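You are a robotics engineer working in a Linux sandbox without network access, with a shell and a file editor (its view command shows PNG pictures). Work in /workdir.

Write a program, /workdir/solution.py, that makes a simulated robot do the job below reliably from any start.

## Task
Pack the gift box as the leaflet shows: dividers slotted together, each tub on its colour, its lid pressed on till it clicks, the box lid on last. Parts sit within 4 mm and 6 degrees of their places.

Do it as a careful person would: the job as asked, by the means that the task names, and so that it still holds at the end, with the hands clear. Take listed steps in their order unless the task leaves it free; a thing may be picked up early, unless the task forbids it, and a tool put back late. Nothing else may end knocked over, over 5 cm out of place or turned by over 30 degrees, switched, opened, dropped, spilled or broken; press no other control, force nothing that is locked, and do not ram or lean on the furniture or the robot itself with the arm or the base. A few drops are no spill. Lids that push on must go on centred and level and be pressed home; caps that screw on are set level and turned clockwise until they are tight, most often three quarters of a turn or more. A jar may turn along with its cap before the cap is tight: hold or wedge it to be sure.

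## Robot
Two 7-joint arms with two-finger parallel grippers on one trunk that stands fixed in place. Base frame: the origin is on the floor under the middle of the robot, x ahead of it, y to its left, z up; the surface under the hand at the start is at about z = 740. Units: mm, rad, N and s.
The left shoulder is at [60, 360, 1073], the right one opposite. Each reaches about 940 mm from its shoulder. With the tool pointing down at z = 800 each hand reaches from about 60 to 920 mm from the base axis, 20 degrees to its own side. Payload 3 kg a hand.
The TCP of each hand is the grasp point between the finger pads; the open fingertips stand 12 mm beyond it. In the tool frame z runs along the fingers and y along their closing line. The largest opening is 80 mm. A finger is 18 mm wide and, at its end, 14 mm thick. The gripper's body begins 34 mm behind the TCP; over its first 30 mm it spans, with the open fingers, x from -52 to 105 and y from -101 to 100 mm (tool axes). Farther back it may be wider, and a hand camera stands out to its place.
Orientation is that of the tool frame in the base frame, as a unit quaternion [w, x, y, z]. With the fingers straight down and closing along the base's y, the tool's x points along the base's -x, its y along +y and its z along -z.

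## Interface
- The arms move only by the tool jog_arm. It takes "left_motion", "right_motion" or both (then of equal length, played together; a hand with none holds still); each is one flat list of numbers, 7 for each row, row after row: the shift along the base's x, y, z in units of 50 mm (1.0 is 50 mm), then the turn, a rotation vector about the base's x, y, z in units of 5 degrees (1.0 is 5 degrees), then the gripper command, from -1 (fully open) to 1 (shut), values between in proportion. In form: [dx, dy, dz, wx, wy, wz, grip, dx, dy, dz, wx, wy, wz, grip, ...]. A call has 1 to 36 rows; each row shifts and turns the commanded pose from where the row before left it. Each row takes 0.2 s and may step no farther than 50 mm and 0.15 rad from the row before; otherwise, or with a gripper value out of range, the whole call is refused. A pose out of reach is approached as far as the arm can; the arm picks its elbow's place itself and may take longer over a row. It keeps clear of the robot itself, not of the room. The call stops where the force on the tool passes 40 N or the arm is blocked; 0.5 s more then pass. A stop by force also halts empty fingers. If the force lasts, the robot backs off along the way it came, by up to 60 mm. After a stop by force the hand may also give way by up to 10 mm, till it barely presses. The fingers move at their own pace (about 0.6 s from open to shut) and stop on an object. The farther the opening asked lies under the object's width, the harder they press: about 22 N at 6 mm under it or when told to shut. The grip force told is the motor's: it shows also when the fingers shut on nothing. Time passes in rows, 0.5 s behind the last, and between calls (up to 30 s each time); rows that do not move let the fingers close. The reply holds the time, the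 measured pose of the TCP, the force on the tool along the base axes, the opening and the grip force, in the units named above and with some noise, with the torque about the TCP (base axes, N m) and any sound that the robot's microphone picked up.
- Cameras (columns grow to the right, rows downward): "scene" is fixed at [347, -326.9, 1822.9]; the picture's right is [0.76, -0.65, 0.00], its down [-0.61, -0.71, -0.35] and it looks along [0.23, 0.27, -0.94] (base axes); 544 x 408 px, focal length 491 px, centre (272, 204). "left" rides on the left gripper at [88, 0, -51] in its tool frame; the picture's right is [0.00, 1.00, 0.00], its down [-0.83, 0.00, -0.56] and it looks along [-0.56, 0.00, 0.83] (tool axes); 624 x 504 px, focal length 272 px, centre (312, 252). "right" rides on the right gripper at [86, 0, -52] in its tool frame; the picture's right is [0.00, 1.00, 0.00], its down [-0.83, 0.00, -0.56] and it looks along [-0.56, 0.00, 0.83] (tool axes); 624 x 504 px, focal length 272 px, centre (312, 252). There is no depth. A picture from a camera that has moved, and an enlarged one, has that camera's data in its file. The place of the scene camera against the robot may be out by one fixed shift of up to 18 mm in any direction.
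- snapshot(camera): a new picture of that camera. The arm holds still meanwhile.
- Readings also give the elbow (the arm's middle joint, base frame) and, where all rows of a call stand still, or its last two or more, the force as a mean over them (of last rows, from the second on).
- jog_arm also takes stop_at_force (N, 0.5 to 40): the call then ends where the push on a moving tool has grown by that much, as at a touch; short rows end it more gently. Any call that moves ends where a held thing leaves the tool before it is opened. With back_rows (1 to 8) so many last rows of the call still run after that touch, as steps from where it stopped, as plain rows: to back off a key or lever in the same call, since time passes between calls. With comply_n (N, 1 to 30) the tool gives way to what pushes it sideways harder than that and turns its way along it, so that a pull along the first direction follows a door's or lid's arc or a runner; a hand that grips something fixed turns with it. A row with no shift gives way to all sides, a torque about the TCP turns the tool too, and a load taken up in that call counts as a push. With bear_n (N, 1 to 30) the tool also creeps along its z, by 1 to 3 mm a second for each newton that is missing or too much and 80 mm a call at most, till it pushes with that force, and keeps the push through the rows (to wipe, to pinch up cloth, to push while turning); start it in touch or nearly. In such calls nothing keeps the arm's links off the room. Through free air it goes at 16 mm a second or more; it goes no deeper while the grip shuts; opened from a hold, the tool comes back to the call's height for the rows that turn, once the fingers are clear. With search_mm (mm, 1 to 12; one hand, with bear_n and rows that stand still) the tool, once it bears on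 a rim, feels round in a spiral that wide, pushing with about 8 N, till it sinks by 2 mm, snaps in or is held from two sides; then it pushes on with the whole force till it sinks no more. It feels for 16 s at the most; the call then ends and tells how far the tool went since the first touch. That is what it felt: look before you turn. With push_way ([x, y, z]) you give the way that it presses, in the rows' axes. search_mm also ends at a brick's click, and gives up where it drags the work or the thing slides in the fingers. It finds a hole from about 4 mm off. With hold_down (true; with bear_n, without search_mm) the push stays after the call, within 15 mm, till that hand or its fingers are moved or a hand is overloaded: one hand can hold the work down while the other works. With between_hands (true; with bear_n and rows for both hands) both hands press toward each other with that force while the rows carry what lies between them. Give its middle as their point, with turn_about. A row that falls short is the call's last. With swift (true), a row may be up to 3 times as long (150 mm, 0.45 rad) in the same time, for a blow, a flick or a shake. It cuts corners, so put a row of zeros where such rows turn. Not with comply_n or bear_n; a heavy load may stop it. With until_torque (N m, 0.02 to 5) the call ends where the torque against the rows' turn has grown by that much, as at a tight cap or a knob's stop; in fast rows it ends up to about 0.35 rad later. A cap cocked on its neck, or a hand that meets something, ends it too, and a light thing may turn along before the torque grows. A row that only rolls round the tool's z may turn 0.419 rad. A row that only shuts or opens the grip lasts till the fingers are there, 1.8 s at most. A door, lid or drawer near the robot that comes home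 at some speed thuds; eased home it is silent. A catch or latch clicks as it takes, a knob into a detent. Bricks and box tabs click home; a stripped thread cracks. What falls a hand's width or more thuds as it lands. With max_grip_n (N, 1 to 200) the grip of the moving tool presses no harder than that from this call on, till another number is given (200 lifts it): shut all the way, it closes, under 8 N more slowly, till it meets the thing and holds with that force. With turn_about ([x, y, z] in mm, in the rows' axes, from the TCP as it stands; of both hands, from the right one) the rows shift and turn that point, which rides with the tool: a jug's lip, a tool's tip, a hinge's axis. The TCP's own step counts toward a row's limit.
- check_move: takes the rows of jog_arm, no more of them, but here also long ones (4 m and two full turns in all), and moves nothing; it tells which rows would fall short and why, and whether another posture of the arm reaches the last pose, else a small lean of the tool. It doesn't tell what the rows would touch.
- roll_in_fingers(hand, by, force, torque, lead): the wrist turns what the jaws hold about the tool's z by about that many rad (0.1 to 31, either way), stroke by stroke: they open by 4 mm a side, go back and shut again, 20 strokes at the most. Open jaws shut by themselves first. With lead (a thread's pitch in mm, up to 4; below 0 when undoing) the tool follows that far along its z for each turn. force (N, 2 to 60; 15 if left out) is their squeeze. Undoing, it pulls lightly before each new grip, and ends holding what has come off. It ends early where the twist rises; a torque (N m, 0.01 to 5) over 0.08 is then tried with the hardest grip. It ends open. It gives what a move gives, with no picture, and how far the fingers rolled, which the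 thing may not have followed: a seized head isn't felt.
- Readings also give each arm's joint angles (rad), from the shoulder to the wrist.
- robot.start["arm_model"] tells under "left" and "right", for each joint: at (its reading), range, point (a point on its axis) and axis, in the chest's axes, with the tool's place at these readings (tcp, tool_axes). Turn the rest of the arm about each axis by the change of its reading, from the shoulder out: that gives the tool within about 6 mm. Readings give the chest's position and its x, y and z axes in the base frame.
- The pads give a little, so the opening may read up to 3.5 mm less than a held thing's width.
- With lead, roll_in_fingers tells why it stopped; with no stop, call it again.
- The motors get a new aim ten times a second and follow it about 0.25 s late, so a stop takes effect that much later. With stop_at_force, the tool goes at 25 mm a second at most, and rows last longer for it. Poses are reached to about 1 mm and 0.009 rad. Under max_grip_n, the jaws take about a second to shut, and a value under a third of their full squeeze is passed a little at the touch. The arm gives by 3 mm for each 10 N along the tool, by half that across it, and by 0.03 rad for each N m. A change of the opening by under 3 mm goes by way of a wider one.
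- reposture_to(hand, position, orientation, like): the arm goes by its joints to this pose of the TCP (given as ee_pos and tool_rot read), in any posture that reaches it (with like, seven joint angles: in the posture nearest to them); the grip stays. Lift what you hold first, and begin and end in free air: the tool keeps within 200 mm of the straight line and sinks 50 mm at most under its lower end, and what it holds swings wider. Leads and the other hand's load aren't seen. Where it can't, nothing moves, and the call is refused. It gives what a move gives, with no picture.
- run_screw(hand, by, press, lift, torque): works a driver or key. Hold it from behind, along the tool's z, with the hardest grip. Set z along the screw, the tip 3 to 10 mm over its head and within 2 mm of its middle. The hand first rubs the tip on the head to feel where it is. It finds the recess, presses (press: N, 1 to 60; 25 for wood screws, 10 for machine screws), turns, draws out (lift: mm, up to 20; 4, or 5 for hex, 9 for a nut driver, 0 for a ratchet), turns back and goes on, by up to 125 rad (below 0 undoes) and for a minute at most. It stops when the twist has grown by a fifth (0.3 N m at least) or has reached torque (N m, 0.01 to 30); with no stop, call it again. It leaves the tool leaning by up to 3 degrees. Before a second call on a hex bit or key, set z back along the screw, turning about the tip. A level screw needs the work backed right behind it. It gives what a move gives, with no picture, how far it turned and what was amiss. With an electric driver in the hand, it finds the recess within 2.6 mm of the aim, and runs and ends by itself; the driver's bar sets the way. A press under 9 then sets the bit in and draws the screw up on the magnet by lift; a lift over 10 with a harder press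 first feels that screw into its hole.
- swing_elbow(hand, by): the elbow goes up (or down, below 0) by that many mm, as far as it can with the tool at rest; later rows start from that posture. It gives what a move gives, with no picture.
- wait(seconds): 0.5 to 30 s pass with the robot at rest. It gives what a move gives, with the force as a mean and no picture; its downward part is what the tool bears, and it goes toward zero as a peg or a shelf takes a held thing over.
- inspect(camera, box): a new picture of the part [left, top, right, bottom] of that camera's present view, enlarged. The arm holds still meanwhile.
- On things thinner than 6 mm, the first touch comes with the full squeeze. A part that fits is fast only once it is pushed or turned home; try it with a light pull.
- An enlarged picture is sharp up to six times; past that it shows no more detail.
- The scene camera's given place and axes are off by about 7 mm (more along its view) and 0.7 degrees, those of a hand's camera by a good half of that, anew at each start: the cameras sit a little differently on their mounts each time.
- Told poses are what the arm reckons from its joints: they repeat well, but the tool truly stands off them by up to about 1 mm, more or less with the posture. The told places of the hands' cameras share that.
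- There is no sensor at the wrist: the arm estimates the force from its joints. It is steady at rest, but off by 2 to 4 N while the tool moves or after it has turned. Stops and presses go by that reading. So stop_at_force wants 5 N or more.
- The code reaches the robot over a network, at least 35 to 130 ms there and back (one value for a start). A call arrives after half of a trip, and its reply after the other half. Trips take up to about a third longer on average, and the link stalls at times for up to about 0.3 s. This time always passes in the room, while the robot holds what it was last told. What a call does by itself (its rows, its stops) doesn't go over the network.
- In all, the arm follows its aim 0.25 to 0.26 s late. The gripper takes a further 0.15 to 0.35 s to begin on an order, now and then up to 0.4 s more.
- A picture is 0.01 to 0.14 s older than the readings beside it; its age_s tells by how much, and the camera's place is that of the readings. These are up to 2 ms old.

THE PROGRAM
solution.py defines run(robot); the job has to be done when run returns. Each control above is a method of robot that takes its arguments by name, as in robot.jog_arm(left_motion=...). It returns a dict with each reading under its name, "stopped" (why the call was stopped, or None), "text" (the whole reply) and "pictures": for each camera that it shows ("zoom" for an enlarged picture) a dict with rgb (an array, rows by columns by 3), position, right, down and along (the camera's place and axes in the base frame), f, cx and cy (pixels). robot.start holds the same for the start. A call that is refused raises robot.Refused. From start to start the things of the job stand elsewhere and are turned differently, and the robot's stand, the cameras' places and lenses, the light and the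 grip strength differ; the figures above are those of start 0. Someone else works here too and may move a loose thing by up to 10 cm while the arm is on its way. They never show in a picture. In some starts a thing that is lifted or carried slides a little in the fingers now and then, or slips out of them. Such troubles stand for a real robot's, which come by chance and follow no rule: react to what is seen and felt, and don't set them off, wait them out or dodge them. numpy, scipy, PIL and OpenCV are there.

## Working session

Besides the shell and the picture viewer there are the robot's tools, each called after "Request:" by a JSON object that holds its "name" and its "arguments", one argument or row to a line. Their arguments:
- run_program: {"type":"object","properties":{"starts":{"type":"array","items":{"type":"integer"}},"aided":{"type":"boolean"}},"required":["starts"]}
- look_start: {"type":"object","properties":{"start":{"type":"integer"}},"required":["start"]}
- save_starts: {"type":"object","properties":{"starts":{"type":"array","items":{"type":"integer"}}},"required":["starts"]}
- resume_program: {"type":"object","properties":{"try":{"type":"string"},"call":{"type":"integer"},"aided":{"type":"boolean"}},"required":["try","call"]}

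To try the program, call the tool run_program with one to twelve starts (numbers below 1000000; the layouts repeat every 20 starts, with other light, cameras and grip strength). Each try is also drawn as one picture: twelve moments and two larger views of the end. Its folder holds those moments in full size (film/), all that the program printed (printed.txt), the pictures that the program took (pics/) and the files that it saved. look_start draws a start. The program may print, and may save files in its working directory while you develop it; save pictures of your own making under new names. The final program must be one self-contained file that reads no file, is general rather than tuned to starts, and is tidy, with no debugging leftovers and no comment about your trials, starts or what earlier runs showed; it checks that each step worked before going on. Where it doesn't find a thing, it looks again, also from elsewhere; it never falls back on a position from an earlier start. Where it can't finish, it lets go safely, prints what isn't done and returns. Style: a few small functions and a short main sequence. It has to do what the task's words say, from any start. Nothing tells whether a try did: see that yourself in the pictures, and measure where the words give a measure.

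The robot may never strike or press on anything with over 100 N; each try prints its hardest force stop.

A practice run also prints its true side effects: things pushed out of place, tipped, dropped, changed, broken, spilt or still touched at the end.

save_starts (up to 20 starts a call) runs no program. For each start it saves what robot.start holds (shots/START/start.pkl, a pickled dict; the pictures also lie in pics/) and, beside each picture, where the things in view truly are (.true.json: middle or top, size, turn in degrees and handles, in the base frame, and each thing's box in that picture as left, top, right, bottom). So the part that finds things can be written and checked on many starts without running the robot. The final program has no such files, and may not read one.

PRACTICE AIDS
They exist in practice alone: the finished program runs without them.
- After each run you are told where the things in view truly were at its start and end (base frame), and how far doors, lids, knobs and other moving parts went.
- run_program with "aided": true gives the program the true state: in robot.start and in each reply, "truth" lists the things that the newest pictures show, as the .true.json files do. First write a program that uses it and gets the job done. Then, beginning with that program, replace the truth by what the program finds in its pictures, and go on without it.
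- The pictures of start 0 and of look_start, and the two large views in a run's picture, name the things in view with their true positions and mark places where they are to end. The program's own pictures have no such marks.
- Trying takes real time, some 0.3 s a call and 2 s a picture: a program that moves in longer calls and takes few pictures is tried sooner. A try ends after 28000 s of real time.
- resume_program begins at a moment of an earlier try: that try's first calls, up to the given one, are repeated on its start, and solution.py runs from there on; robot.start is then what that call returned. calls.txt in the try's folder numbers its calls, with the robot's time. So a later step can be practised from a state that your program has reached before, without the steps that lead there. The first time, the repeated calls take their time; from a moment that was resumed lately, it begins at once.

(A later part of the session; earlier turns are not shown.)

```bash
cd /workdir && cat src/f_handling.py src/g_job.py; cat dev/build.sh dev/wrap.py
```

```text
# ---------------------------------------------------------------- picking and placing


@dataclass(frozen=True, eq=False)
class Grasp:
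    """How a thing is handled."""
    tool: np.ndarray        # the tool's pose in the thing's frame
    width: float            # what the gripper reads when it holds the thing
    opening: float          # the gripper's opening round it
    depth: float            # how far it sinks into its place
    lookout: tuple          # from where it is looked at, as a shift of the tool in the thing's frame


def clearance(points, shape, pose):
    """How near these points come to a standing thing; of a tray only the rim counts."""
    local = apply(np.linalg.inv(pose), points)
    beyond = np.abs(local[:, :2]) - shape.size[:2] + shape.rounding
    outside = np.linalg.norm(np.maximum(beyond, 0), axis=1) + np.minimum(beyond.max(1), 0) - shape.rounding
    if shape is TRAY:
        outside = np.abs(outside + 2.75) - 2.75
    return np.maximum(outside, 2 * (local[:, 2] - shape.size[2])).min()


def roomiest(arm, pose, grasp, obstacles):
    """A round thing's pose turned so that the hand has most room to take it, and that room."""
    edge = grasp.opening / 2
    points = np.vstack([block((-9, 0, 9), np.outer((-1, 1), edge + np.linspace(0, 14, 5)).ravel(), (12,)),
                        block((-12, 12), (-edge - 24, edge + 24), (-18,)),
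                        block((-32, 0, 32), np.linspace(-100, 100, 11), (-34,)), block((60, 80, 105), (-20, 20), (-34,))])
    poses = [shift(*where(pose)) @ turn(z=-arm.side * (45 + yaw)) for yaw in sorted(range(-85, 86, 5), key=abs)]
    rooms = [min([7.0] + [clearance(apply(pose @ grasp.tool, points), *thing) for thing in obstacles]) for pose in poses]
    return poses[int(np.argmax(rooms))], max(rooms)


def lean_for(arm, pose):
    """How far the fingers must lean forward to reach this place."""
    return np.clip((gap(pose, shift(60, 360 * arm.side)) - 780) / 3.5, 0, 15)


def pick(arm, shape, pose, grasp):
    """Takes a thing, after a last look at it from close by, and lifts it."""
    arm.opening = grasp.opening
    arm.move(pose @ shift(*grasp.lookout) @ grasp.tool)
    view = arm.look()
    pose, match = fit([view], shape, pose, [6, 6, 0.3, 0, 0, 0 if shape.rounding else 3])
    need(match > 0.4 and has_its_colour(view, shape, pose), f"the {shape.name} is not where it was")
    goal = pose @ grasp.tool
    arm.settle(shift(z=22) @ goal)
    need(not arm.feel(goal, 8), f"the fingers met something beside the {shape.name}")
    arm.fingers(0)
    need(abs(arm.width - grasp.width) < 2, f"the fingers missed the {shape.name}")
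    arm.rise(where(goal)[2] + 62)


def held_at(arm, shape, tool, views):
    """The tool's pose in the frame of the thing that it holds, which may have slid."""
    pose, match = fit(views, shape, arm.pose @ np.linalg.inv(tool), [8, 0.5, 8, 0.3, 6, 0.3], 12)
    need(match > 0.35, f"the {shape.name} is not seen in the hand")
    return np.linalg.inv(pose) @ arm.pose


def watch(arm, point, yaw, elevation, distance):
    """Brings the camera to look at a point from this direction and distance."""
    tool = tool_at((0, 0, 0), yaw, elevation - 56)
    arm.move(shift(*point - apply(tool, np.array([86, 0, -52]) + distance * np.array([-0.56, 0, 0.83]))) @ tool)


def place(bench, arm, shape, grasp, locate, watcher=None):
    """Sets the held thing into its place, locate(views), and keeps hold of it; returns the tool's pose on it."""
    tool, target = grasp.tool, locate([])
    for _ in range(4):
        arm.move(target @ shift(*grasp.lookout) @ tool)
        need(abs(arm.width - grasp.width) < 2, f"the {shape.name} slipped out")
        if watcher:
            watcher(target @ shift(*grasp.lookout))
        views = bench.looks(arm, both=bool(watcher))
        tool = held_at(arm, shape, tool, views)
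        target = locate([view.without([apply(arm.pose @ np.linalg.inv(tool), shape.points)]) for view in views])
        goal = target @ tool
        arm.settle(shift(z=grasp.depth + 6) @ goal)
        arm.feel(shift(z=-4) @ goal, 7)
        if where(arm.pose)[2] < where(goal)[2] + 3:
            return tool
        arm.rise(where(goal)[2] + grasp.depth + 6)
    raise Setback(f"the {shape.name} does not go into its place")


def let_go(arm):
    arm.fingers(min(arm.width + 10, 80))
    arm.rise(SAFE)


def check(views, shape, seat):
    pose, match = fit(views, shape, seat, [3, 3, 3, 2, 2, 0 if shape.rounding else 1], 5)
    return pose


# ---------------------------------------------------------------- the job


def in_box(bench, place_in_box):
    def locate(views):
        if views:
            bench.refind_box(views)
        return bench.box @ place_in_box
    return locate


def standing(view, shape, region, trays):
    """The round things of a shape in view, each at the height of the table or of the tray under it."""
    found = []
    for pose in find(view, shape, TABLE + FLOOR / 2, region, count=14 if shape is LID else 6):
        on_tray = any(np.all(np.abs(where(np.linalg.inv(tray) @ pose)[:2]) < TRAY.size[:2]) for tray in trays)
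        found.append(fit([view], shape, shift(*where(pose)[:2], TABLE + FLOOR * on_tray), [4, 4, 0, 0, 0, 0], 3)[0])
    return found


def loose_things(bench, arm, attempt):
    """What stands round the box on this arm's side, as (shape, pose)."""
    view = bench.survey(arm, attempt)
    view = view.without([apply(bench.box, block((-71, 71), (-105, 105), (0, 40)))])
    region = bench.region(arm)
    trays = find(view.unshaded(), TRAY, TABLE, region, TURNS, 3)
    things = [(TRAY, pose) for pose in trays]
    if arm is bench.left:
        for shape in set(TUBS.values()) - {shape for shape, _ in bench.packed}:
            things += [(shape, pose) for pose in standing(view, shape, region, trays)[:1]]
    else:
        things += [(LID, pose) for pose in standing(view, LID, region, trays)]
        things += [(BOX_LID, pose) for pose in find(view, BOX_LID, TABLE, region, TURNS, 3)[:1]]
    return things


def choose(bench, arm, shape, grasp, things):
    """Of the loose things of this shape, the one that is easiest to take: its pose and the hand's room."""
    fixed = [(BOX, bench.box)] + [(thing, bench.box @ pose) for thing, pose in bench.packed]
    fixed += [(BOW, pose) for thing, pose in things if thing is BOX_LID]
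    choices = [roomiest(arm, pose, grasp, fixed + [other for other in things if other[1] is not pose])
               for thing, pose in things if thing is shape]
    need(choices, f"no {shape.name} is to be seen")
    return max(choices, key=lambda choice: choice[1] - gap(choice[0], bench.box) / 1000)


def pack_divider(bench, attempt, shape, seat):
    arm, offset = bench.left, 71 if shape is LONG else 35
    grasp = Grasp(tool_at((-offset, 0, 23)), 2, 20, 26, (0, -20, 62))
    arm.opening = 80
    arm.move(tool_at(bench.near_box(*[(40, 280, 190), (90, 330, 230), (0, 230, 160)][attempt % 3]), 0, 5))
    x, y, _ = where(bench.box)
    found = find(arm.look(), shape, TABLE + 8, (x, x + 300, y + 150, y + 450), TURNS - 90)
    need(found, f"no {shape.name} is to be seen")
    pick(arm, shape, found[0], grasp)
    place(bench, arm, shape, grasp, in_box(bench, seat),
          lambda pose: watch(bench.right, apply(pose, (0, 0, 0)), heading(pose) + 90, 32, 300))
    let_go(arm)
    check(bench.looks(arm, True), shape, bench.box @ seat)
    bench.park(bench.right)


def pack_tub(bench, attempt, name):
    arm, shape, seat = bench.left, TUBS[name], bench.cells[name] @ turn(z=-45)
    lean = lean_for(arm, bench.box @ seat)
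    grasp = Grasp(tool_at((0, 0, 39.5 + lean / 8), 0, -lean), 51, 70, 26, (0, 0, 58))
    pose, room = choose(bench, arm, shape, grasp, loose_things(bench, arm, attempt))
    pick(arm, shape, pose, grasp)
    place(bench, arm, shape, grasp, in_box(bench, seat))
    let_go(arm)
    check([arm.look()], shape, bench.box @ seat)
    bench.packed.append((shape, seat))


def close_tub(bench, attempt, name):
    arm, shape, seat = bench.right, TUBS[name], bench.cells[name] @ turn(z=45)
    lean = lean_for(arm, bench.box @ seat)
    grasp = Grasp(tool_at((0, 0, 14 + lean / 8), 0, -lean), 53, 61, 12, (30, 0, 58))

    def locate(views):
        tub = bench.box @ seat
        if views:
            tub, match = fit(views, shape, tub, [3, 3, 0.3, 0, 0, 0], 4)
            need(match > 0.35, f"the {shape.name} is not in its place")
        return tub @ shift(z=35)

    pose, room = choose(bench, arm, LID, grasp, loose_things(bench, arm, attempt))
    need(room > 1, "no room to take a lid")
    pick(arm, LID, pose, grasp)
    place(bench, arm, LID, grasp, locate)
    arm.feel(shift(z=-10) @ arm.pose, 22)
    arm.fingers(64)
    top = arm.pose
    arm.move(shift(z=16) @ top)
    arm.fingers(28)
    arm.feel(shift(z=-4) @ top, 25)
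    arm.opening = 64
    arm.rise(SAFE)
    check([arm.look()], LID, bench.box @ seat @ shift(z=34))
    bench.packed.append((LID, seat @ shift(z=34)))


def close_box(bench, attempt):
    arm = bench.right
    grasp = Grasp(tool_at((0, 0, 52), 90), 22, 40, 36, (0, 0, 70))
    found = [pose for shape, pose in loose_things(bench, arm, attempt) if shape is BOX_LID]
    need(found, "the box lid is not to be seen")
    pick(arm, BOX_LID, found[0], grasp)
    place(bench, arm, BOX_LID, grasp, in_box(bench, shift(z=14)),
          lambda pose: watch(bench.left, apply(pose, (0, 0, -20)), -50, 32, 340))
    let_go(arm)
    check(bench.looks(arm, True), BOX_LID, bench.box @ shift(z=14))


def persist(bench, action, *details):
    """Tries a step till it works; returns the last setback if it never does."""
    for attempt in range(3):
        try:
            return action(bench, attempt, *details)
        except Setback as setback:
            trouble = setback
            print(setback)
            for arm in (bench.left, bench.right):
                arm.fingers(max(arm.opening, min(arm.width + 10, 80)))
                bench.park(arm)
    return trouble


def run(robot):
    bench = Bench(robot)
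    persist(bench, get_ready)
    persist(bench, pack_divider, LONG, shift(z=FLOOR) @ turn(z=-90))
    persist(bench, pack_divider, SHORT, shift(0, -34.2, FLOOR))
    persist(bench, pack_divider, SHORT, shift(0, 34.2, FLOOR))
    for name in bench.cells:
        persist(bench, pack_tub, name)
    bench.park(bench.left)
    for name in reversed(bench.cells):
        if TUBS[name] in dict(bench.packed):
            persist(bench, close_tub, name)
    persist(bench, close_box)
    bench.park(bench.right)
    bench.park(bench.left)
#!/bin/sh
cd /workdir
cat src/*.py > solution.py
[ "$1" = final ] || cat dev/wrap.py >> solution.py
python -c "import ast;ast.parse(open('/workdir/solution.py').read())"


# ================================================================ DEV ONLY
import pickle as _pk, time as _tm, sys as _sys, traceback as _tb
np.set_printoptions(precision=1, suppress=True, linewidth=200)
_LOG = open('log.txt', 'w'); _CALLS = []; _STATE = {'truth': None, 'pic': 0, 'quiet': 0, 'fits': []}
def _log(*a): print(*a, file=_LOG, flush=True)
class _Rec:
    def __init__(s, r):
        s.r = r; s.start = r.start; s.Refused = r.Refused; _CALLS.append(('start', {}, s.pack(r.start)))
    def pack(s, rep):
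        rep = dict(rep)
        rep['pictures'] = {k: {**v, 'rgb': cv2.imencode('.png', v['rgb'], [cv2.IMWRITE_PNG_COMPRESSION, 1])[1]} for k, v in (rep.get('pictures') or {}).items()}
        return rep
    def __getattr__(s, n):
        def call(**kw):
            rep = getattr(s.r, n)(**kw); _CALLS.append((n, kw, s.pack(rep)))
            if rep.get('truth'):
                _STATE['truth'] = rep['truth']
            if n in ('snapshot', 'inspect'): _STATE['pic'] = len(_CALLS) - 1; _log(f'  #{len(_CALLS)-1} {n} {kw}')
            elif n != 'check_move':
                h = 'left' if 'left_motion' in kw or kw.get('hand') == 'left' else 'right'
                heard = [l for l in rep['text'].split('\n') if 'heard' in l]
                if len(kw) > 1 or rep['stopped'] or heard or _VERB:
                    _log(f'  #{len(_CALLS)-1} t={rep["t"]} {h}', rep[h + '_ee_pos'], 'F', rep[h + '_contact_force'], 'w', rep[h + '_gripper_width'], {k: v for k, v in kw.items() if 'motion' not in k}, (rep['stopped'] or '')[20:70], *heard)
            return rep
        return call
_VERB = False
def _truth_err(shape, pose):
    nm = {'box': 'gift box', 'box lid': 'gift box lid'}.get(shape.name, shape.name)
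    c = apply(pose, (0, 0, {'box lid': 27.5}.get(shape.name, shape.size[2] / 2)))
    ts = [t for t in _STATE['truth'] or [] if t['name'] == nm]
    if not ts: return ''
    t = min(ts, key=lambda t: np.linalg.norm(c - t['centre']))
    dy = (heading(pose) - t['yaw'] - (90 if 'box' in nm else 0) + 90) % 180 - 90
    return f'err {c - t["centre"]} ' + ('' if shape.rounding else f'dyaw {dy:.1f} ') + f'ttilt {t["tilt"]}'
_fit = fit
def fit(views, shape, pose, freedom, doubt=8.0):
    p, m = _fit(views, shape, pose, freedom, doubt)
    who = _sys._getframe(1).f_code.co_name
    if who not in ('find', '<genexpr>', '<listcomp>', 'standing'):
        _log(f'    fit {who} {shape.name} m={m:.2f} at', where(p), f'h={heading(p):.1f} tilt={tilt(p):.1f} moved', where(np.linalg.inv(pose) @ p), _truth_err(shape, p))
        _STATE['fits'].append((_STATE['pic'], who, views, shape, p) if _REPLAY else None)
    return p, m
_REPLAY = False
_find = find
def find(view, shape, *a, **k):
    r = _find(view, shape, *a, **k)
    if r: _log(f'    find {shape.name}', *[np.r_[where(p)[:2], heading(p)].round() for p in r])
    if _REPLAY: _STATE['fits'] += [(_STATE['pic'], 'find', [view], shape, p) for p in r]
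    return r
_persist = persist
def persist(bench, action, *d):
    _log('==', action.__name__, *[x if isinstance(x, str) else getattr(x, 'name', '') for x in d], f'call {len(_CALLS)-1}')
    return _persist(bench, action, *d)
_need = need
def need(c, t):
    if not c: _log('!! SETBACK', t)
    _need(c, t)
_choose = choose
def choose(*a):
    r = _choose(*a); _log('    choose', where(r[0]), f'yaw {heading(r[0]):.0f} room {r[1]:.1f}'); return r
_settle = Arm.settle
def _s(self, goal):
    n = len(_CALLS); _settle(self, goal); _log(f'    settle x{len(_CALLS)-n}', np.array2string(self.way_to(goal), precision=2), 'goal', where(goal))
Arm.settle = _s
_cal = calibrate
def calibrate(bench, arm):
    _cal(bench, arm); _log('    mount', *where(arm.mount).round(2), *Rotation.from_matrix(arm.mount[:3, :3]).as_rotvec(degrees=True).round(3), 'box', where(bench.box), f'{heading(bench.box):.2f}', _truth_err(BOX, bench.box))
_run = run
def run(robot):
    t0 = _tm.time()
    try: _run(_Rec(robot))
    except Exception: _log(_tb.format_exc()); raise
    finally:
        _log('real', round(_tm.time() - t0), 'calls', len(_CALLS))
        if not _REPLAY: _pk.dump(_CALLS, open('calls.pkl', 'wb'))
```

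```bash
cd /workdir && cat dev/t.py dev/lg.sh dev/calls.py dev/t7.py; ls runs/012_start0; nproc; free -g; df -h . | tail -1
```

```text
import glob,pickle,sys,time
exec(''.join(open(f).read() for f in sorted(glob.glob('/workdir/src/*.py')) if f.split('/')[-1][0] in LOAD))
np.set_printoptions(precision=2,suppress=True,linewidth=170)
def draw(view,items,out=None,sc=1.5):
    im=cv2.resize((255*(view.rgb[...,::-1]/255)**.7*(0.6+0.4*view.clear[...,None])).astype(np.uint8),None,fx=sc,fy=sc,interpolation=cv2.INTER_CUBIC)
    for shape,pose in items:
        for pc in shape.pieces:
            p,n=outline(view,pose,pc[0])
            for u in view.project(apply(pose,p)):
                if np.abs(u).max()<5000: cv2.circle(im,tuple(int(x) for x in ((u+.5)*sc-.5)*16),12,(0,255,0),-1,cv2.LINE_AA,4)
    return np.ascontiguousarray(im[::-1,::-1])
def save(ims,cols,out='a'):
    ims=list(ims)
    while len(ims)%cols: ims.append(ims[0]*0)
    cv2.imwrite(f'/workdir/view/{out}.png',np.vstack([np.hstack(ims[i:i+cols]) for i in range(0,len(ims),cols)]))
def truth(c,name):
    return [t for t in c['truth'] if t['name']==name]
def tool(c,h=None):
    h=h or c['hand']; q=c['read'][h+'_tool_rot']; T=shift(*c['read'][h+'_ee_pos']); T[:3,:3]=Rotation.from_quat([*q[1:],q[0]]).as_matrix(); return T,c['read'][h+'_gripper_width']
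def mkview(c,m,cast):
    v=View(c,m,cast); T,w=tool(c)
    return v.without([apply(T,f) for f in hand_pieces(w)])
def tshape(t):
    n=t['name']
    if n.endswith(' tub'): return TUBS[n.split()[0]],shift(*t['centre'][:2],t['foot_top_z'][0])
    if n=='tub lid': return LID,shift(*t['centre'][:2],t['foot_top_z'][0])
    sh={'gift box':BOX,'gift box lid':BOX_LID,'long divider':LONG,'short divider':SHORT}.get(n)
    return sh,shift(*t['centre'][:2],t['foot_top_z'][0])@turn(z=t['yaw']+(90 if 'box' in n else 0))
def crop(v,sh,p,sc=3,R=85,items=None):
    im=draw(v,items or [(sh,p)],sc=sc); u=v.project(apply(p,[0,0,sh.size[2]/2])); x,y=(624-u[0])*sc,(504-u[1])*sc
    return cv2.getRectSubPix(im,(int(2*R*sc),int(2*R*sc)),(float(x),float(y)))
import re
class Run:
    def __init__(s,name):
        d=glob.glob(f'/workdir/runs/{name}*')[0]; s.C=pickle.load(open(d+'/calls.pkl','rb')); s.log=open(d+'/log.txt').read()
        ms=[np.array(re.findall(r'-?\d+\.?\d*(?:e-?\d+)?',l)[:6],float) for l in s.log.split('\n') if l.startswith('    mount')]
        s.M={'right':step(ms[-2]),'left':step(ms[-1])} if len(ms)>1 else {'right':np.eye(4),'left':np.eye(4)}
        s.cast={h:colour_cast(cv2.imdecode(s.C[0][2]['pictures'][h]['rgb'],1)) for h in s.M}
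    def read(s,n):
        while 'left_ee_pos' not in s.C[n][2]: n-=1
        return s.C[n][2]
    def view(s,n,both=True):
        h=s.C[n][1]['camera']; c=dict(list(s.C[n][2]['pictures'].values())[0]); c['rgb']=cv2.imdecode(c['rgb'],1); c['read']=s.read(n); c['hand']=h
        v=mkview(c,s.M[h],s.cast[h])
        T,w=tool(c,'left' if h=='right' else 'right')
        return v.without([apply(T,f) for f in hand_pieces(w)]) if both else v
    def tool(s,n,h): return tool({'read':s.read(n)},h)[0]
    def truth(s,n): return s.C[n][2].get('truth') or []
#!/bin/sh
# lg.sh run from-pattern n-th lines
grep -v -e snapshot -e "find tray" /workdir/runs/$1/log.txt | awk "/$2/{n++} n>=$3" | head -$4 | sed -e "s/hand): the force on the tool changed by as m.*heard/STOP heard/" -e "s/[a-z]* hand): the force on the tool changed by as mu*c*h*/STOP/" -e "s/{'stop_at_force': /f/" -e 's/  */ /g' | cut -c1-170
import pickle,sys
C=pickle.load(open(f'/workdir/runs/{sys.argv[1]}/calls.pkl','rb'))
for i in range(int(sys.argv[2]),int(sys.argv[3])):
    n,kw,r=C[i]
    h='left' if 'left_motion' in kw or kw.get('camera')=='left' else 'right'
    if 't' in r and h+'_ee_pos' in r: print(i,n,h,len(kw.get(h+'_motion',[]))//7,r['t'],r[h+'_ee_pos'],r[h+'_tool_rot'],r[h+'_contact_force'],r[h+'_gripper_width'],r[h+'_gripper_force'],(r['stopped'] or '')[20:60])
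    else: print(i,n,h)
LOAD='abc'; exec(open('/workdir/dev/t.py').read())
P=pickle.load(open('dev/data.pkl','rb')); M=pickle.load(open('dev/mounts.pkl','rb'))
D=[(LONG,748,(550,900,50,450),np.arange(60,121,3)),(SHORT,748,(550,900,50,450),np.arange(60,121,3))]
TB=[(t,742,(280,850,-280,620),[0]) for t in TUBS.values()]
jobs={'sl':[(TRAY,740,(300,800,50,550),np.arange(-30,31,4)),(BOX,740,(400,800,-250,200),np.arange(-30,31,3))]+D+TB,
 'sr':[(TRAY,740,(300,800,-550,-50),np.arange(-30,31,4)),(BOX_LID,740,(500,950,-600,-100),np.arange(-30,31,3)),(LID,744,(300,800,-750,0),[0])],
 'rack':D}
for s in range(4):
  for k,js in jobs.items():
    c=P[f'{k}_{s}']; h=c['hand']; cast=colour_cast(P[f's{h[0]}_{s}']['rgb']); v=mkview(c,M[s,h],cast); items=[]
    T=[tshape(t) for t in P[f's{h[0]}_{s}']['truth']+c['truth']]; L=[]; t0=time.time()
    for sh,lev,reg,yaws in js:
      o=[]
      for p in find(v,sh,lev,reg,yaws):
        m=fit([v],sh,p,[0]*6,1)[1]
        ds=[np.r_[(where(p)-where(q))[:2]] for a,q in T if a is sh]
        d=min(ds,key=lambda d:np.linalg.norm(d[:2])) if ds else np.full(2,99)
        o.append(f'{m:.2f}/{np.linalg.norm(d):.0f}')
      L.append(sh.name+' '+' '.join(o))
    print(s,k,' | '.join(L),round(time.time()-t0,1))
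calls.pkl
calls.txt
film
film.png
log.txt
pics
printed.txt
solution.py
2
               total        used        free      shared  buff/cache   available
Mem:               3           0           3           0           0           3
Swap:              0           0           0
/dev/vda        252G  2.4G   79G   3% /
```

```bash
cd /workdir && sed -n 1,140p runs/012_start2/log.txt | cut -c1-220
```

```text
== get_ready call 0
  #4 snapshot {'camera': 'left'}
    find box [617. -11.  -1.]
  #7 snapshot {'camera': 'right'}
    fit calibrate box m=0.78 at [621.6 -10.1 734. ] h=-1.0 tilt=0.9 moved [ 0.  -0.1  0.7] err [ 3.6  1.7 -6. ] dyaw 0.0 ttilt 0
  #9 snapshot {'camera': 'right'}
    fit calibrate box m=0.83 at [619.8  -6.5 734.1] h=-0.9 tilt=1.0 moved [0.  0.3 0.9] err [ 1.8  5.2 -5.9] dyaw 0.1 ttilt 0
  #11 snapshot {'camera': 'right'}
    fit calibrate box m=0.79 at [615.8  -8.8 733.3] h=-1.3 tilt=0.6 moved [-0.4  0.3  0.6] err [-2.1  3.  -6.7] dyaw -0.3 ttilt 0
    mount 0.27 1.14 -7.25 0.375 -0.467 -0.417 box [617.6 -11.9 740. ] -0.95 err [-0.4  0.1  0. ] dyaw 0.0 ttilt 0
  #14 snapshot {'camera': 'left'}
    fit calibrate box m=0.86 at [620.2 -10.7 736. ] h=-1.4 tilt=0.2 moved [ 0.1 -0.   0.3] err [ 2.2  1.3 -4. ] dyaw -0.4 ttilt 0
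  #16 snapshot {'camera': 'left'}
    fit calibrate box m=0.86 at [620.7 -12.5 736.4] h=-1.4 tilt=0.5 moved [-0.2 -0.2  1.3] err [ 2.8 -0.6 -3.6] dyaw -0.4 ttilt 0
  #18 snapshot {'camera': 'left'}
    fit calibrate box m=0.83 at [619.  -13.3 735.3] h=-1.5 tilt=0.4 moved [-0.  -0.1  0.6] err [ 1.  -1.4 -4.7] dyaw -0.5 ttilt 0
    mount -0.97 -1.74 -4.67 -0.419 -0.032 -0.167 box [617.9 -11.7 740. ] -1.32 err [-0.1  0.3  0. ] dyaw -0.3 ttilt 0
== pack_divider long divider  call 19
  #21 snapshot {'camera': 'left'}
    find long divider [765. 251. -90.]
  #23 snapshot {'camera': 'left'}
    fit pick long divider m=0.83 at [767.1 251.1 747.9] h=-90.4 tilt=0.0 moved [-0.1  2.1  0. ] err [ 0.1  1.1 -0.1] dyaw -0.4 ttilt 0
    settle x1 [ 0.36 -0.07  0.08  0.08  0.08  0.21] goal [767.7 322.1 792.9]
  #25 t=53.6 left [767.9, 322.0, 770.6] F [1.0, -0.9, 0.4] w 19.6 {'stop_at_force': 8} 
  #30 snapshot {'camera': 'left'}
  #31 snapshot {'camera': 'right'}
    fit held_at long divider m=0.59 at [596.8 -10.9 804.5] h=-91.9 tilt=0.7 moved [ 0.1  0.2 -1.2] err [ 0.8  0.  -1.5] dyaw 0.1 ttilt 0
    fit refind_box box m=0.66 at [618.2 -11.5 739.8] h=-1.2 tilt=0.0 moved [ 0.3  0.2 -0.2] err [ 0.2  0.5 -0.2] dyaw -0.2 ttilt 0
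    settle x1 [-0.23  0.52  0.52 -0.04 -0.08 -0.04] goal [619.5  59.8 799.4]
  #33 t=67.5 left [619.8, 59.1, 766.6] F [-0.9, -0.5, 3.8] w 1.8 {'stop_at_force': 7} 
  #36 snapshot {'camera': 'left'}
  #37 snapshot {'camera': 'right'}
    fit check long divider m=0.56 at [619.  -12.3 742.6] h=-91.5 tilt=0.8 moved [ 0.8  0.8 -1.1] err [ 0.   0.5 -1.4] dyaw -0.5 ttilt 0
== pack_divider short divider  call 38
  #40 snapshot {'camera': 'left'}
    find short divider [734. 250. -90.] [700. 250. -90.] [700. 225. -90.] [700. 278. -90.]
  #42 snapshot {'camera': 'left'}
    fit pick short divider m=0.86 at [733.7 251.4 748.2] h=-90.6 tilt=0.0 moved [-1.1 -0.2 -0. ] err [0.7 1.4 0.2] dyaw -0.6 ttilt 0
    settle x1 [ 0.09  0.43  0.44 -0.08  0.08  0.03] goal [734.1 286.4 793.2]
  #44 t=88.0 left [733.8, 286.5, 771.5] F [1.7, -0.9, 2.0] w 20.0 {'stop_at_force': 8} 
  #49 snapshot {'camera': 'left'}
  #50 snapshot {'camera': 'right'}
    fit held_at short divider m=0.55 at [617.9 -66.1 805.7] h=-1.7 tilt=0.9 moved [-0.3  0.5 -0.5] err [-0.3  0.9 -0.3] dyaw 0.3 ttilt 0
    fit refind_box box m=0.73 at [617.8 -11.4 739.6] h=-1.4 tilt=0.0 moved [-0.4  0.1 -0.2] err [-0.2  0.6 -0.4] dyaw -0.4 ttilt 0
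    settle x1 [ 0.69 -0.56 -0.35  0.29  0.26 -0.09] goal [582.6 -45.4 799.6]
  #52 t=105.7 left [582.1, -45.9, 767.1] F [1.6, 0.2, 0.9] w 1.8 {'stop_at_force': 7} eft hand): the force on the tool changed by as muc
  #55 snapshot {'camera': 'left'}
  #56 snapshot {'camera': 'right'}
    fit check short divider m=0.54 at [619.2 -46.  740.7] h=-1.5 tilt=1.1 moved [ 2.2 -0.4 -2.8] err [ 1.1  1.2 -3.3] dyaw -0.5 ttilt 0
== pack_divider short divider  call 57
  #59 snapshot {'camera': 'left'}
    find short divider [700. 251. -90.] [700. 225. -90.] [700. 278. -90.]
  #61 snapshot {'camera': 'left'}
    fit pick short divider m=0.86 at [699.8 251.3 748.3] h=-90.7 tilt=0.0 moved [-0.8  0.1  0. ] err [0.8 1.3 0.3] dyaw -0.7 ttilt 0
    settle x1 [-0.28 -0.47  0.44  0.08 -0.08  0.3 ] goal [700.2 286.3 793.3]
  #63 t=126.0 left [700.6, 285.8, 771.3] F [0.2, -1.0, 0.5] w 20.0 {'stop_at_force': 8} 
  #68 snapshot {'camera': 'left'}
  #69 snapshot {'camera': 'right'}
    fit held_at short divider m=0.49 at [617.2   2.9 803.9] h=-2.0 tilt=0.6 moved [-1.   0.6 -1. ] err [-0.6  0.9 -1.1] dyaw -1.0 ttilt 0
    fit refind_box box m=0.73 at [617.7 -11.9 739.8] h=-1.2 tilt=0.0 moved [-0.1 -0.5  0.2] err [-0.3  0.1 -0.2] dyaw -0.2 ttilt 0
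    settle x1 [ 0.25  0.06 -0.5  -0.07 -0.04 -0.24] goal [584.3  22.4 799.5]
  #71 t=143.2 left [583.8, 22.2, 767.2] F [-1.5, 0.0, 0.7] w 1.8 {'stop_at_force': 7} eft hand): the force on the tool changed by as muc
  #74 snapshot {'camera': 'left'}
  #75 snapshot {'camera': 'right'}
    fit check short divider m=0.60 at [619.3  21.9 743.8] h=-1.3 tilt=1.6 moved [ 0.9 -0.4  0.1] err [ 0.4  0.3 -0.2] dyaw -0.3 ttilt 0
== pack_tub pistachio call 76
  #79 snapshot {'camera': 'left'}
    find tray [563. 250.  -0.]
    find walnut tub [563. 335.   0.]
    find almond tub [540. 456.  -0.]
    find date tub [500.  81.  -0.]
    find cashew tub [491. -43.  -0.]
    find pistachio tub [545. 156.  -0.]
    choose [544.7 157.  744. ] yaw -45 room 7.0
  #81 snapshot {'camera': 'left'}
    fit pick pistachio tub m=0.72 at [544.3 159.2 744. ] h=-45.0 tilt=0.0 moved [-1.8  1.3 -0. ] err [ 0.3  1.2 -0.1] ttilt 0
    settle x1 [ 0.21 -0.41  0.09 -0.17  0.19  0.28] goal [544.3 159.2 805.5]
  #83 t=165.3 left [544.7, 159.7, 783.5] F [-0.6, -1.1, -1.5] w 69.7 {'stop_at_force': 8} 
  #87 snapshot {'camera': 'left'}
    fit held_at pistachio tub m=0.59 at [651.  -81.  802.2] h=-45.9 tilt=0.9 moved [ 0.5  0.5 -0.3] err [ 0.7  1.2 -0.9] ttilt 0
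    fit refind_box box m=0.79 at [618.5 -10.9 739.6] h=-1.3 tilt=0.0 moved [ 0.7  1.  -0.2] err [ 0.5  1.1 -0.4] dyaw -0.3 ttilt 0
    settle x1 [-0.39 -0.32  0.61 -0.07 -0.2   0.11] goal [650.4 -80.  815.4]
  #89 t=176.4 left [651.1, -80.1, 783.7] F [1.0, 3.0, 0.0] w 50.6 {'stop_at_force': 7} eft hand): the force on the tool changed by as muc
  #92 snapshot {'camera': 'left'}
    fit check pistachio tub m=0.80 at [651.3 -79.7 743.7] h=-46.3 tilt=0.2 moved [0.2 0.2 0.1] err [ 0.2  0.4 -0.4] ttilt 0
== pack_tub walnut call 92
  #95 snapshot {'camera': 'left'}
    find tray [563. 250.  -0.]
    find cashew tub [490. -43.  -0.]
    find date tub [500.  82.  -0.]
    find walnut tub [563. 335.  -0.]
    find almond tub [540. 456.  -0.]
    choose [562.6 334.8 744. ] yaw -45 room 7.0
  #97 snapshot {'camera': 'left'}
    fit pick walnut tub m=0.66 at [561.2 335.5 744. ] h=-45.0 tilt=0.0 moved [-1.5 -0.5 -0. ] err [ 0.2  1.5 -0.1] ttilt 0
    settle x1 [ 0.05 -0.45 -0.14  0.15  0.06  0.18] goal [561.2 335.5 805.5]
  #99 t=193.5 left [561.7, 335.2, 782.5] F [-1.5, 1.0, 0.6] w 69.5 {'stop_at_force': 8} 
  #103 snapshot {'camera': 'left'}
    fit held_at walnut tub m=0.66 at [583.7 -77.3 801.6] h=-46.5 tilt=0.4 moved [-0.3  0.5  0.8] err [ 0.7  0.8 -0.5] ttilt 0
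    fit refind_box box m=0.65 at [618.6  -9.8 739.6] h=-1.4 tilt=0.0 moved [0.1 1.1 0. ] err [ 0.6  2.2 -0.4] dyaw -0.4 ttilt 0
    settle x1 [ 0.18  0.28  0.05 -0.03  0.08  0.12] goal [582.8 -77.7 814.4]
  #105 t=205.1 left [583.0, -78.2, 782.6] F [-0.2, -1.7, 0.7] w 50.8 {'stop_at_force': 7} eft hand): the force on the tool changed by as muc
  #108 snapshot {'camera': 'left'}
    fit check walnut tub m=0.75 at [582.4 -77.2 744. ] h=-46.4 tilt=0.2 moved [-0.2 -0.6  0.4] err [ 0.4  0.8 -0.1] ttilt 0
== pack_tub almond call 108
  #111 snapshot {'camera': 'left'}
    find tray [563. 250.  -0.]
    find cashew tub [491. -43.  -0.]
    find almond tub [540. 456.  -0.]
    find date tub [500.  82.  -0.]
    choose [540.3 456.3 740. ] yaw -45 room 7.0
  #113 snapshot {'camera': 'left'}
    fit pick almond tub m=0.75 at [538.6 457.8 740. ] h=-45.0 tilt=0.0 moved [-2.3 -0.2  0. ] err [ 0.6  0.8 -0.1] ttilt 0
    settle x1 [ 0.38 -0.47 -0.46 -0.04 -0.11  0.28] goal [538.6 457.8 801.5]
  #115 t=221.6 left [538.4, 457.3, 778.8] F [2.9, 0.8, 2.1] w 69.7 {'stop_at_force': 8} 
  #119 snapshot {'camera': 'left'}
    fit held_at almond tub m=0.70 at [652.4  -9.6 802.5] h=-46.4 tilt=0.5 moved [-0.9  0.5  1.4] err [0.3 1.5 0.4] ttilt 0
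    fit refind_box box m=0.86 at [618.1 -10.8 739.6] h=-1.4 tilt=0.0 moved [-0.5 -1.  -0. ] err [ 0.1  1.2 -0.4] dyaw -0.4 ttilt 0
    settle x1 [ 0.06 -0.37 -0.12 -0.12  0.11 -0.03] goal [652.5 -12.9 813.7]
  #121 t=234.2 left [653.3, -12.7, 782.7] F [0.1, -1.6, 2.4] w 50.8 {'stop_at_force': 7} eft hand): the force on the tool changed by as muc
  #124 snapshot {'camera': 'left'}
    fit check almond tub m=0.72 at [652.8 -11.3 744.3] h=-46.4 tilt=0.7 moved [0.3 0.8 0.7] err [0.1 1.6 0.2] ttilt 0
== pack_tub date call 124
  #127 snapshot {'camera': 'left'}
    find tray [563. 250.  -0.]
    find cashew tub [491. -43.  -0.]
    find date tub [500.  82.  -0.]
    choose [499.8  81.2 740. ] yaw -45 room 7.0
  #129 snapshot {'camera': 'left'}
    fit pick date tub m=0.72 at [500.   83.2 739.9] h=-45.0 tilt=0.0 moved [-1.3  1.5 -0.1] err [-0.   1.2 -0.2] ttilt 0
    settle x1 [ 0.46 -0.43  0.85  0.04  0.11  0.39] goal [500.   83.2 801.4]
  #131 t=250.1 left [500.5, 83.4, 779.3] F [-1.3, -0.4, 0.2] w 69.7 {'stop_at_force': 8} 
  #135 snapshot {'camera': 'left'}
    fit held_at date tub m=0.65 at [585.1 -10.  801.1] h=-46.3 tilt=0.4 moved [ 0.4  0.5 -0.3] err [ 0.1  1.1 -1. ] ttilt 0
    fit refind_box box m=0.71 at [618.5 -11.2 739.5] h=-1.3 tilt=0.0 moved [ 0.4 -0.4 -0.1] err [ 0.5  0.8 -0.5] dyaw -0.3 ttilt 0
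    settle x1 [-0.46 -0.51 -0.47  0.4  -0.05 -0.08] goal [583.9 -10.7 815.3]
  #137 t=259.8 left [584.9, -10.7, 783.7] F [1.7, 1.2, 1.0] w 50.4 {'stop_at_force': 7} eft hand): the force on the tool changed by as muc
  #140 snapshot {'camera': 'left'}
    fit check date tub m=0.79 at [585.  -10.4 743.8] h=-46.3 tilt=0.3 moved [0.4 0.4 0.3] err [-0.   0.7 -0.3] ttilt 0
== pack_tub cashew call 140
```

View /workdir/runs/012_start0/film.png

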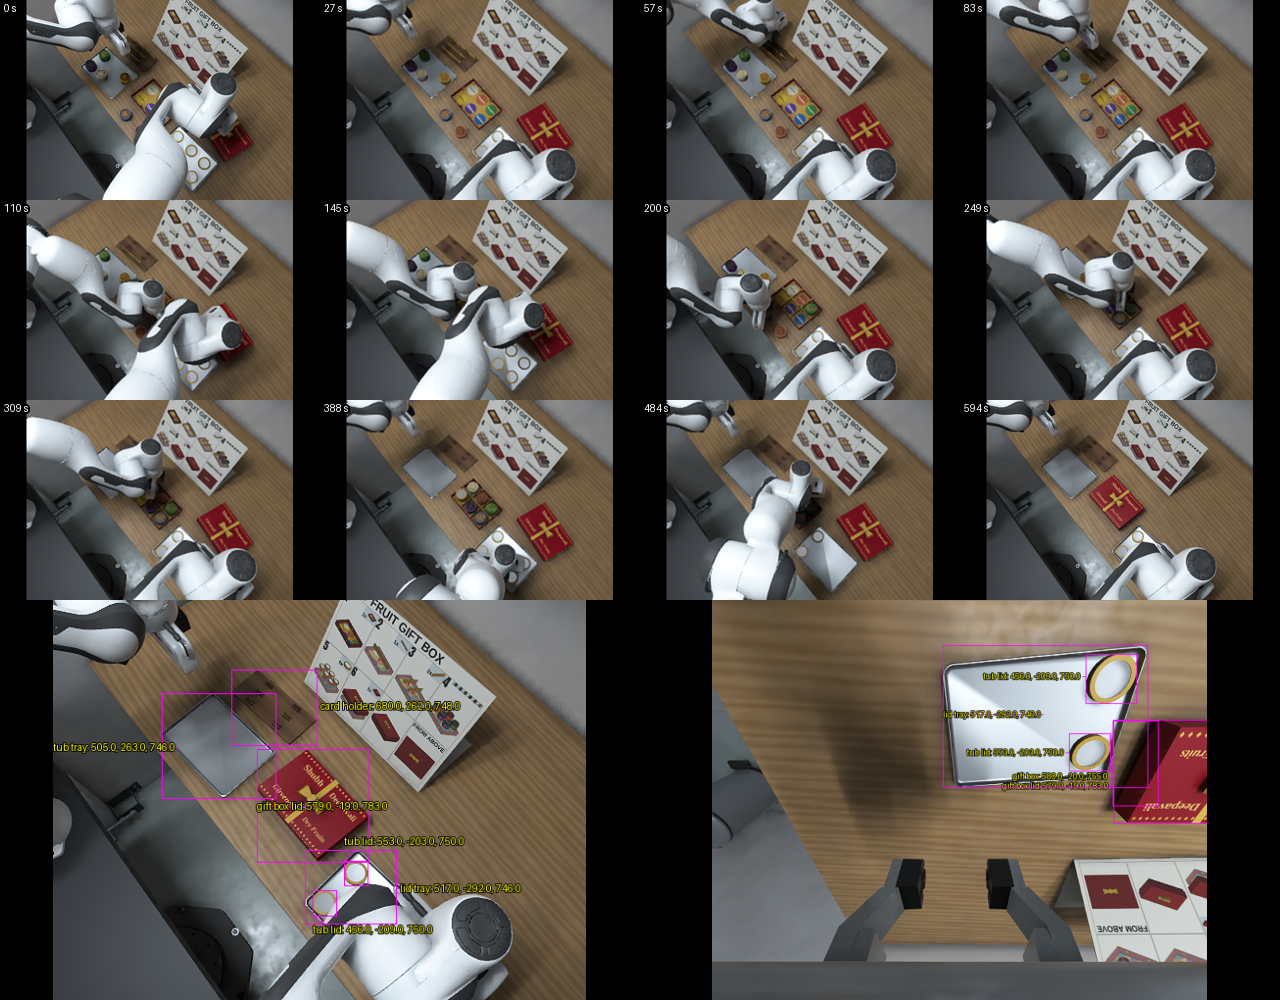

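```bash
cd /workdir && dev/lg.sh 012_start2 "== close_tub" 1 75
```

```text
== close_tub raisin call 186
 find tub lid [ 521. -368. -0.] [ 602. -367. -0.] [ 520. -292. 0.] [ 519. -215. -0.] [ 599. -214. -0.] [ 600. -290. -0.]
 find box lid [ 772. -325. -11.]
 choose [ 600. -290.6 744. ] yaw 35 room 7.0
 fit pick tub lid m=0.81 at [ 600.4 -289.9 744.1] h=35.0 tilt=0.0 moved [0.7 0.4 0.1] err [ 0.4 0.1 -0.4] ttilt 0
 settle x1 [ 0.18 -0.18 -0.15 -0.11 -0.03 -0.02] goal [ 600.4 -289.9 780.1]
 #192 t=347.7 right [600.1, -289.7, 757.8] F [-0.7, -0.1, 1.4] w 61.0 f8} 
 fit held_at tub lid m=0.82 at [606.8 77.6 837.6] h=43.8 tilt=0.8 moved [-0.6 0. 0.9] err [-0.2 0.6 1.1] ttilt 0
 fit locate raisin tub m=0.75 at [586.5 56.6 743.6] h=43.6 tilt=0.0 moved [-0.2 -1.1 0.1] err [ 0.5 0.6 -0.5] ttilt 0
 settle x1 [ 0. 0.54 0.14 -0.23 -0.06 0.24] goal [586.8 56.8 809.7]
 #198 t=357.9 right [587.1, 57.7, 793.4] F [0.5, -1.1, 1.6] w 53.1 f7} STOP
 #199 t=359.7 right [588.1, 58.3, 791.9] F [-3.5, -1.8, 17.1] w 53.1 f22} heard: snap
 #203 t=366.6 right [589.1, 59.5, 799.1] F [-2.3, -1.8, 20.1] w 52.4 f25} 
 fit check tub lid m=0.22 at [585.5 56.7 778.9] h=43.6 tilt=0.4 moved [-0.9 -0.3 1.4] err [-5.5 -2.4 0.4] ttilt 0
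== close_tub cashew call 205
 find tub lid [ 521. -368. -0.] [ 599. -214. 0.] [ 602. -367. -0.] [ 520. -292. -0.] [ 518. -215. -0.]
 find box lid [ 772. -325. -11.]
 choose [ 519.7 -292.1 744. ] yaw 40 room 7.0
 fit pick tub lid m=0.84 at [ 520. -291.2 744.2] h=40.0 tilt=0.0 moved [0.8 0.4 0.2] err [ 0. 0.8 -0.3] ttilt 0
 settle x1 [ 0.44 -0.05 -0.08 -0.15 0.07 -0.24] goal [ 520. -291.2 780.2]
 #212 t=382.1 right [520.2, -291.0, 757.7] F [-0.2, 0.3, 0.1] w 61.0 f8} 
 fit held_at tub lid m=0.74 at [675.8 76.3 837.1] h=43.4 tilt=1.0 moved [0. 0.1 1.5] err [-0.2 0.4 0.6] ttilt 0
 fit locate cashew tub m=0.72 at [655. 55.3 743.6] h=43.6 tilt=0.0 moved [ 0.4 -1.2 0. ] err [ 0. 0.3 -0.5] ttilt 0
 settle x1 [-0.53 -0.12 -0.13 0.31 -0.42 0.13] goal [654.9 55. 809.1]
 #218 t=393.0 right [654.5, 55.8, 792.9] F [0.9, -0.3, 3.3] w 52.7 f7} STOP
 #219 t=394.8 right [655.9, 56.5, 791.4] F [-2.6, -0.9, 14.7] w 52.7 f22} heard: snap
 #223 t=401.6 right [658.1, 57.8, 798.3] F [-5.1, -3.6, 19.0] w 52.4 f25} 
 fit check tub lid m=0.86 at [656.9 57.6 779.4] h=43.6 tilt=1.3 moved [ 3.4 -0.8 1.8] err [-1. -0.3 0.9] ttilt 0
== close_tub date call 225
 find tub lid [ 521. -368. 0.] [ 601. -366. 0.] [ 599. -214. -0.] [ 518. -215. 0.]
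 find box lid [ 771. -325. -11.]
 choose [ 518.1 -215.7 744. ] yaw 50 room 3.0
 fit pick tub lid m=0.77 at [ 518.5 -215.4 744.2] h=50.0 tilt=0.0 moved [ 0.5 -0.1 0.2] err [-0.5 0.6 -0.3] ttilt 0
 settle x1 [ 0.56 0.05 0.23 0.2 -0.16 0.2 ] goal [ 518.5 -215.4 780.2]
 #232 t=417.4 right [518.8, -215.1, 759.1] F [0.0, -0.7, 0.6] w 60.5 f8} 
 fit held_at tub lid m=0.75 at [605.5 8.9 837.1] h=43.5 tilt=1.1 moved [-0.8 -0.3 0.8] err [-0.4 0. 0.6] ttilt 0
 fit locate date tub m=0.82 at [585.4 -10.1 743.7] h=43.6 tilt=0.0 moved [ 1.1 -0.5 0.1] err [ 0.4 0.9 -0.4] ttilt 0
 settle x1 [-0.74 0.06 -0.21 -0.05 -0.15 -0.02] goal [585.6 -9.5 809.9]
 #238 t=427.5 right [586.0, -9.3, 794.0] F [0.8, 0.8, 3.6] w 52.4 f7} STOP
 #239 t=429.3 right [586.9, -8.5, 792.1] F [-3.3, -3.0, 16.5] w 52.4 f22} heard: snap
 #243 t=435.9 right [588.3, -8.0, 798.6] F [-3.7, -5.3, 21.9] w 52.2 f25} 
 fit check tub lid m=0.80 at [587.1 -8.6 779.7] h=43.6 tilt=1.4 moved [ 3.4 -0.7 2.1] err [-0.8 -0.5 1.2] ttilt 0
== close_tub almond call 245
 find tub lid [ 521. -368. -0.] [ 602. -366. 0.] [ 599. -213. 0.]
 find box lid [ 772. -325. -11.]
 choose [ 521.1 -367.9 744. ] yaw 50 room 2.9
 fit pick tub lid m=0.77 at [ 521.6 -367.3 744.1] h=50.0 tilt=0.0 moved [0.7 0. 0.1] err [-79.4 -1.3 -0.4] ttilt 0
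 settle x1 [ 0.5 -0.7 0.26 -0.05 0.1 -0.31] goal [ 521.6 -367.3 780.1]
 #252 t=451.5 right [522.3, -368.5, 757.9] F [1.0, 0.7, -0.1] w 61.0 f8} 
 fit held_at tub lid m=0.79 at [674.1 8.2 837.5] h=43.8 tilt=0.6 moved [-0.3 -0.3 1.1] err [ 16.2 -49.8 59. ] ttilt 0
 fit locate almond tub m=0.85 at [654.2 -11.9 743.7] h=43.6 tilt=0.0 moved [ 1.6 -1.2 0.1] err [ 0.2 0.1 -0.4] ttilt 0
 settle x1 [-0.05 -0.47 -0.02 0.41 -0.01 0.24] goal [654.1 -11.7 809.6]
 #258 t=462.2 right [654.9, -11.7, 793.3] F [0.6, -0.6, 2.4] w 52.4 f7} STOP
 #259 t=463.9 right [655.5, -11.2, 791.9] F [-3.3, -0.8, 17.4] w 52.4 f22} heard: snap
 #263 t=470.8 right [656.9, -10.7, 798.2] F [-5.1, -2.7, 16.9] w 52.2 f25} 
 fit check tub lid m=0.78 at [654.7 -11.4 779.4] h=43.6 tilt=1.4 moved [ 2.4 -1.2 1.8] err [65.9 -3.4 0.9] ttilt 0
== close_tub walnut call 265
 find tub lid [ 602. -366. -0.] [ 599. -213. 0.]
 find box lid [ 772. -325. -11.]
 choose [ 601.4 -366.1 744. ] yaw 45 room 3.0
 fit pick tub lid m=0.81 at [ 601.7 -366. 744. ] h=45.0 tilt=0.0 moved [ 0.3 -0.1 -0. ] err [ 0.7 -0. -0.5] ttilt 0
 settle x1 [ 0.45 -0.7 -1.11 -0.11 -0.04 -0.03] goal [ 601.7 -366. 780. ]
 #272 t=486.4 right [601.6, -366.8, 757.8] F [-0.8, 0.3, 1.3] w 61.0 f8} 
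 fit held_at tub lid m=0.80 at [604.1 -57.8 839.2] h=43.8 tilt=1.0 moved [-0.2 -0.1 2.2] err [-0.9 0.3 0.7] ttilt 0
 fit locate walnut tub m=0.80 at [583.4 -76.7 743.6] h=43.6 tilt=0.0 moved [1.8 0.7 0.1] err [ 0.4 0.3 -0.5] ttilt 0
 settle x1 [ 0.01 0.3 -0.64 -0. -0.32 0.24] goal [583.3 -76.6 808.5]
 #278 t=496.8 right [583.4, -76.6, 792.2] F [-0.4, -0.1, 2.4] w 52.2 f7} STOP
 #279 t=498.6 right [584.2, -76.1, 790.8] F [-3.6, -1.7, 17.6] w 52.2 f22} heard: snap
 #283 t=505.4 right [585.4, -75.6, 797.5] F [-5.1, -2.5, 19.7] w 52.2 f25} 
 fit check tub lid m=0.83 at [584. -76.5 779.7] h=43.6 tilt=1.5 moved [2.4 0.4 2.2] err [-0.9 -0.4 1.2] ttilt 0
== close_tub pistachio call 285
 find tub lid [ 599. -214. -0.]
 find box lid [ 772. -325. -11.]
 choose [ 598.3 -214.4 744. ] yaw 45 room 2.3
 fit pick tub lid m=0.78 at [ 598.7 -213.8 744.2] h=45.0 tilt=0.0 moved [0.7 0.1 0.2] err [-0.3 0.2 -0.3] ttilt 0
```

```bash
cd /workdir && for r in runs/012_start*; do echo $r $(grep -c "heard: snap" $r/log.txt) $(grep -c "'stop_at_force': 22" $r/log.txt); done; grep -h "heard" runs/01[012]*/log.txt | sed 's/.*heard/heard/' | sort | uniq -c; python - <<'E'
import pickle
C=pickle.load(open('/workdir/runs/012_start2/calls.pkl','rb'))
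print(C[199][2].keys()); print(C[199][2]['text'])
E
cp -r src src_v1
```

```text
runs/012_start0 4 4
runs/012_start1 4 4
runs/012_start2 6 6
runs/012_start3 6 6
     21 heard: snap
dict_keys(['stopped', 'text', 't', 'left_ee_pos', 'left_tool_rot', 'left_contact_force', 'left_torque', 'left_gripper_width', 'left_gripper_force', 'left_joint angles', 'left_elbow', 'right_ee_pos', 'right_tool_rot', 'right_contact_force', 'right_torque', 'right_gripper_width', 'right_gripper_force', 'right_joint angles', 'right_elbow', "right joints allow a turn about the tool's z of", 'chest position', 'chest axes', 'heard', 'truth', 'pictures'])
t: 359.7
left_ee_pos: [558.1, 368.3, 1000.0]
left_tool_rot: [0.001, 0.002, 1.0, -0.002]
left_contact_force: [0.8, 0.6, 0.8]
left_torque: [0.02, 0.11, -0.05]
left_gripper_width: 60.5
left_gripper_force: 0.0
left_joint angles: [0.403, -0.061, -0.419, 2.334, -0.03, 0.864, 0.002]
left_elbow: [124.8, 368.9, 1393.1]
right_ee_pos: [588.1, 58.3, 791.9]
right_tool_rot: [0.01, -0.373, 0.928, 0.003]
right_contact_force: [-3.5, -1.8, 17.1]
right_torque: [-0.21, -0.06, 0.01]
right_gripper_width: 53.1
right_gripper_force: 35.0
right_joint angles: [0.506, 0.771, 0.178, 1.703, -0.201, 0.665, 0.028]
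right_elbow: [296.0, -211.8, 1242.9]
right joints allow a turn about the tool's z of: [2.618, -4.014]
chest position: [-0.3, -0.1, 1073.1]
chest axes: [[1.0, 0.0, 0.0004], [0.0, 1.0, 0.0001], [-0.0004, -0.0001, 1.0]]
heard: snap
```

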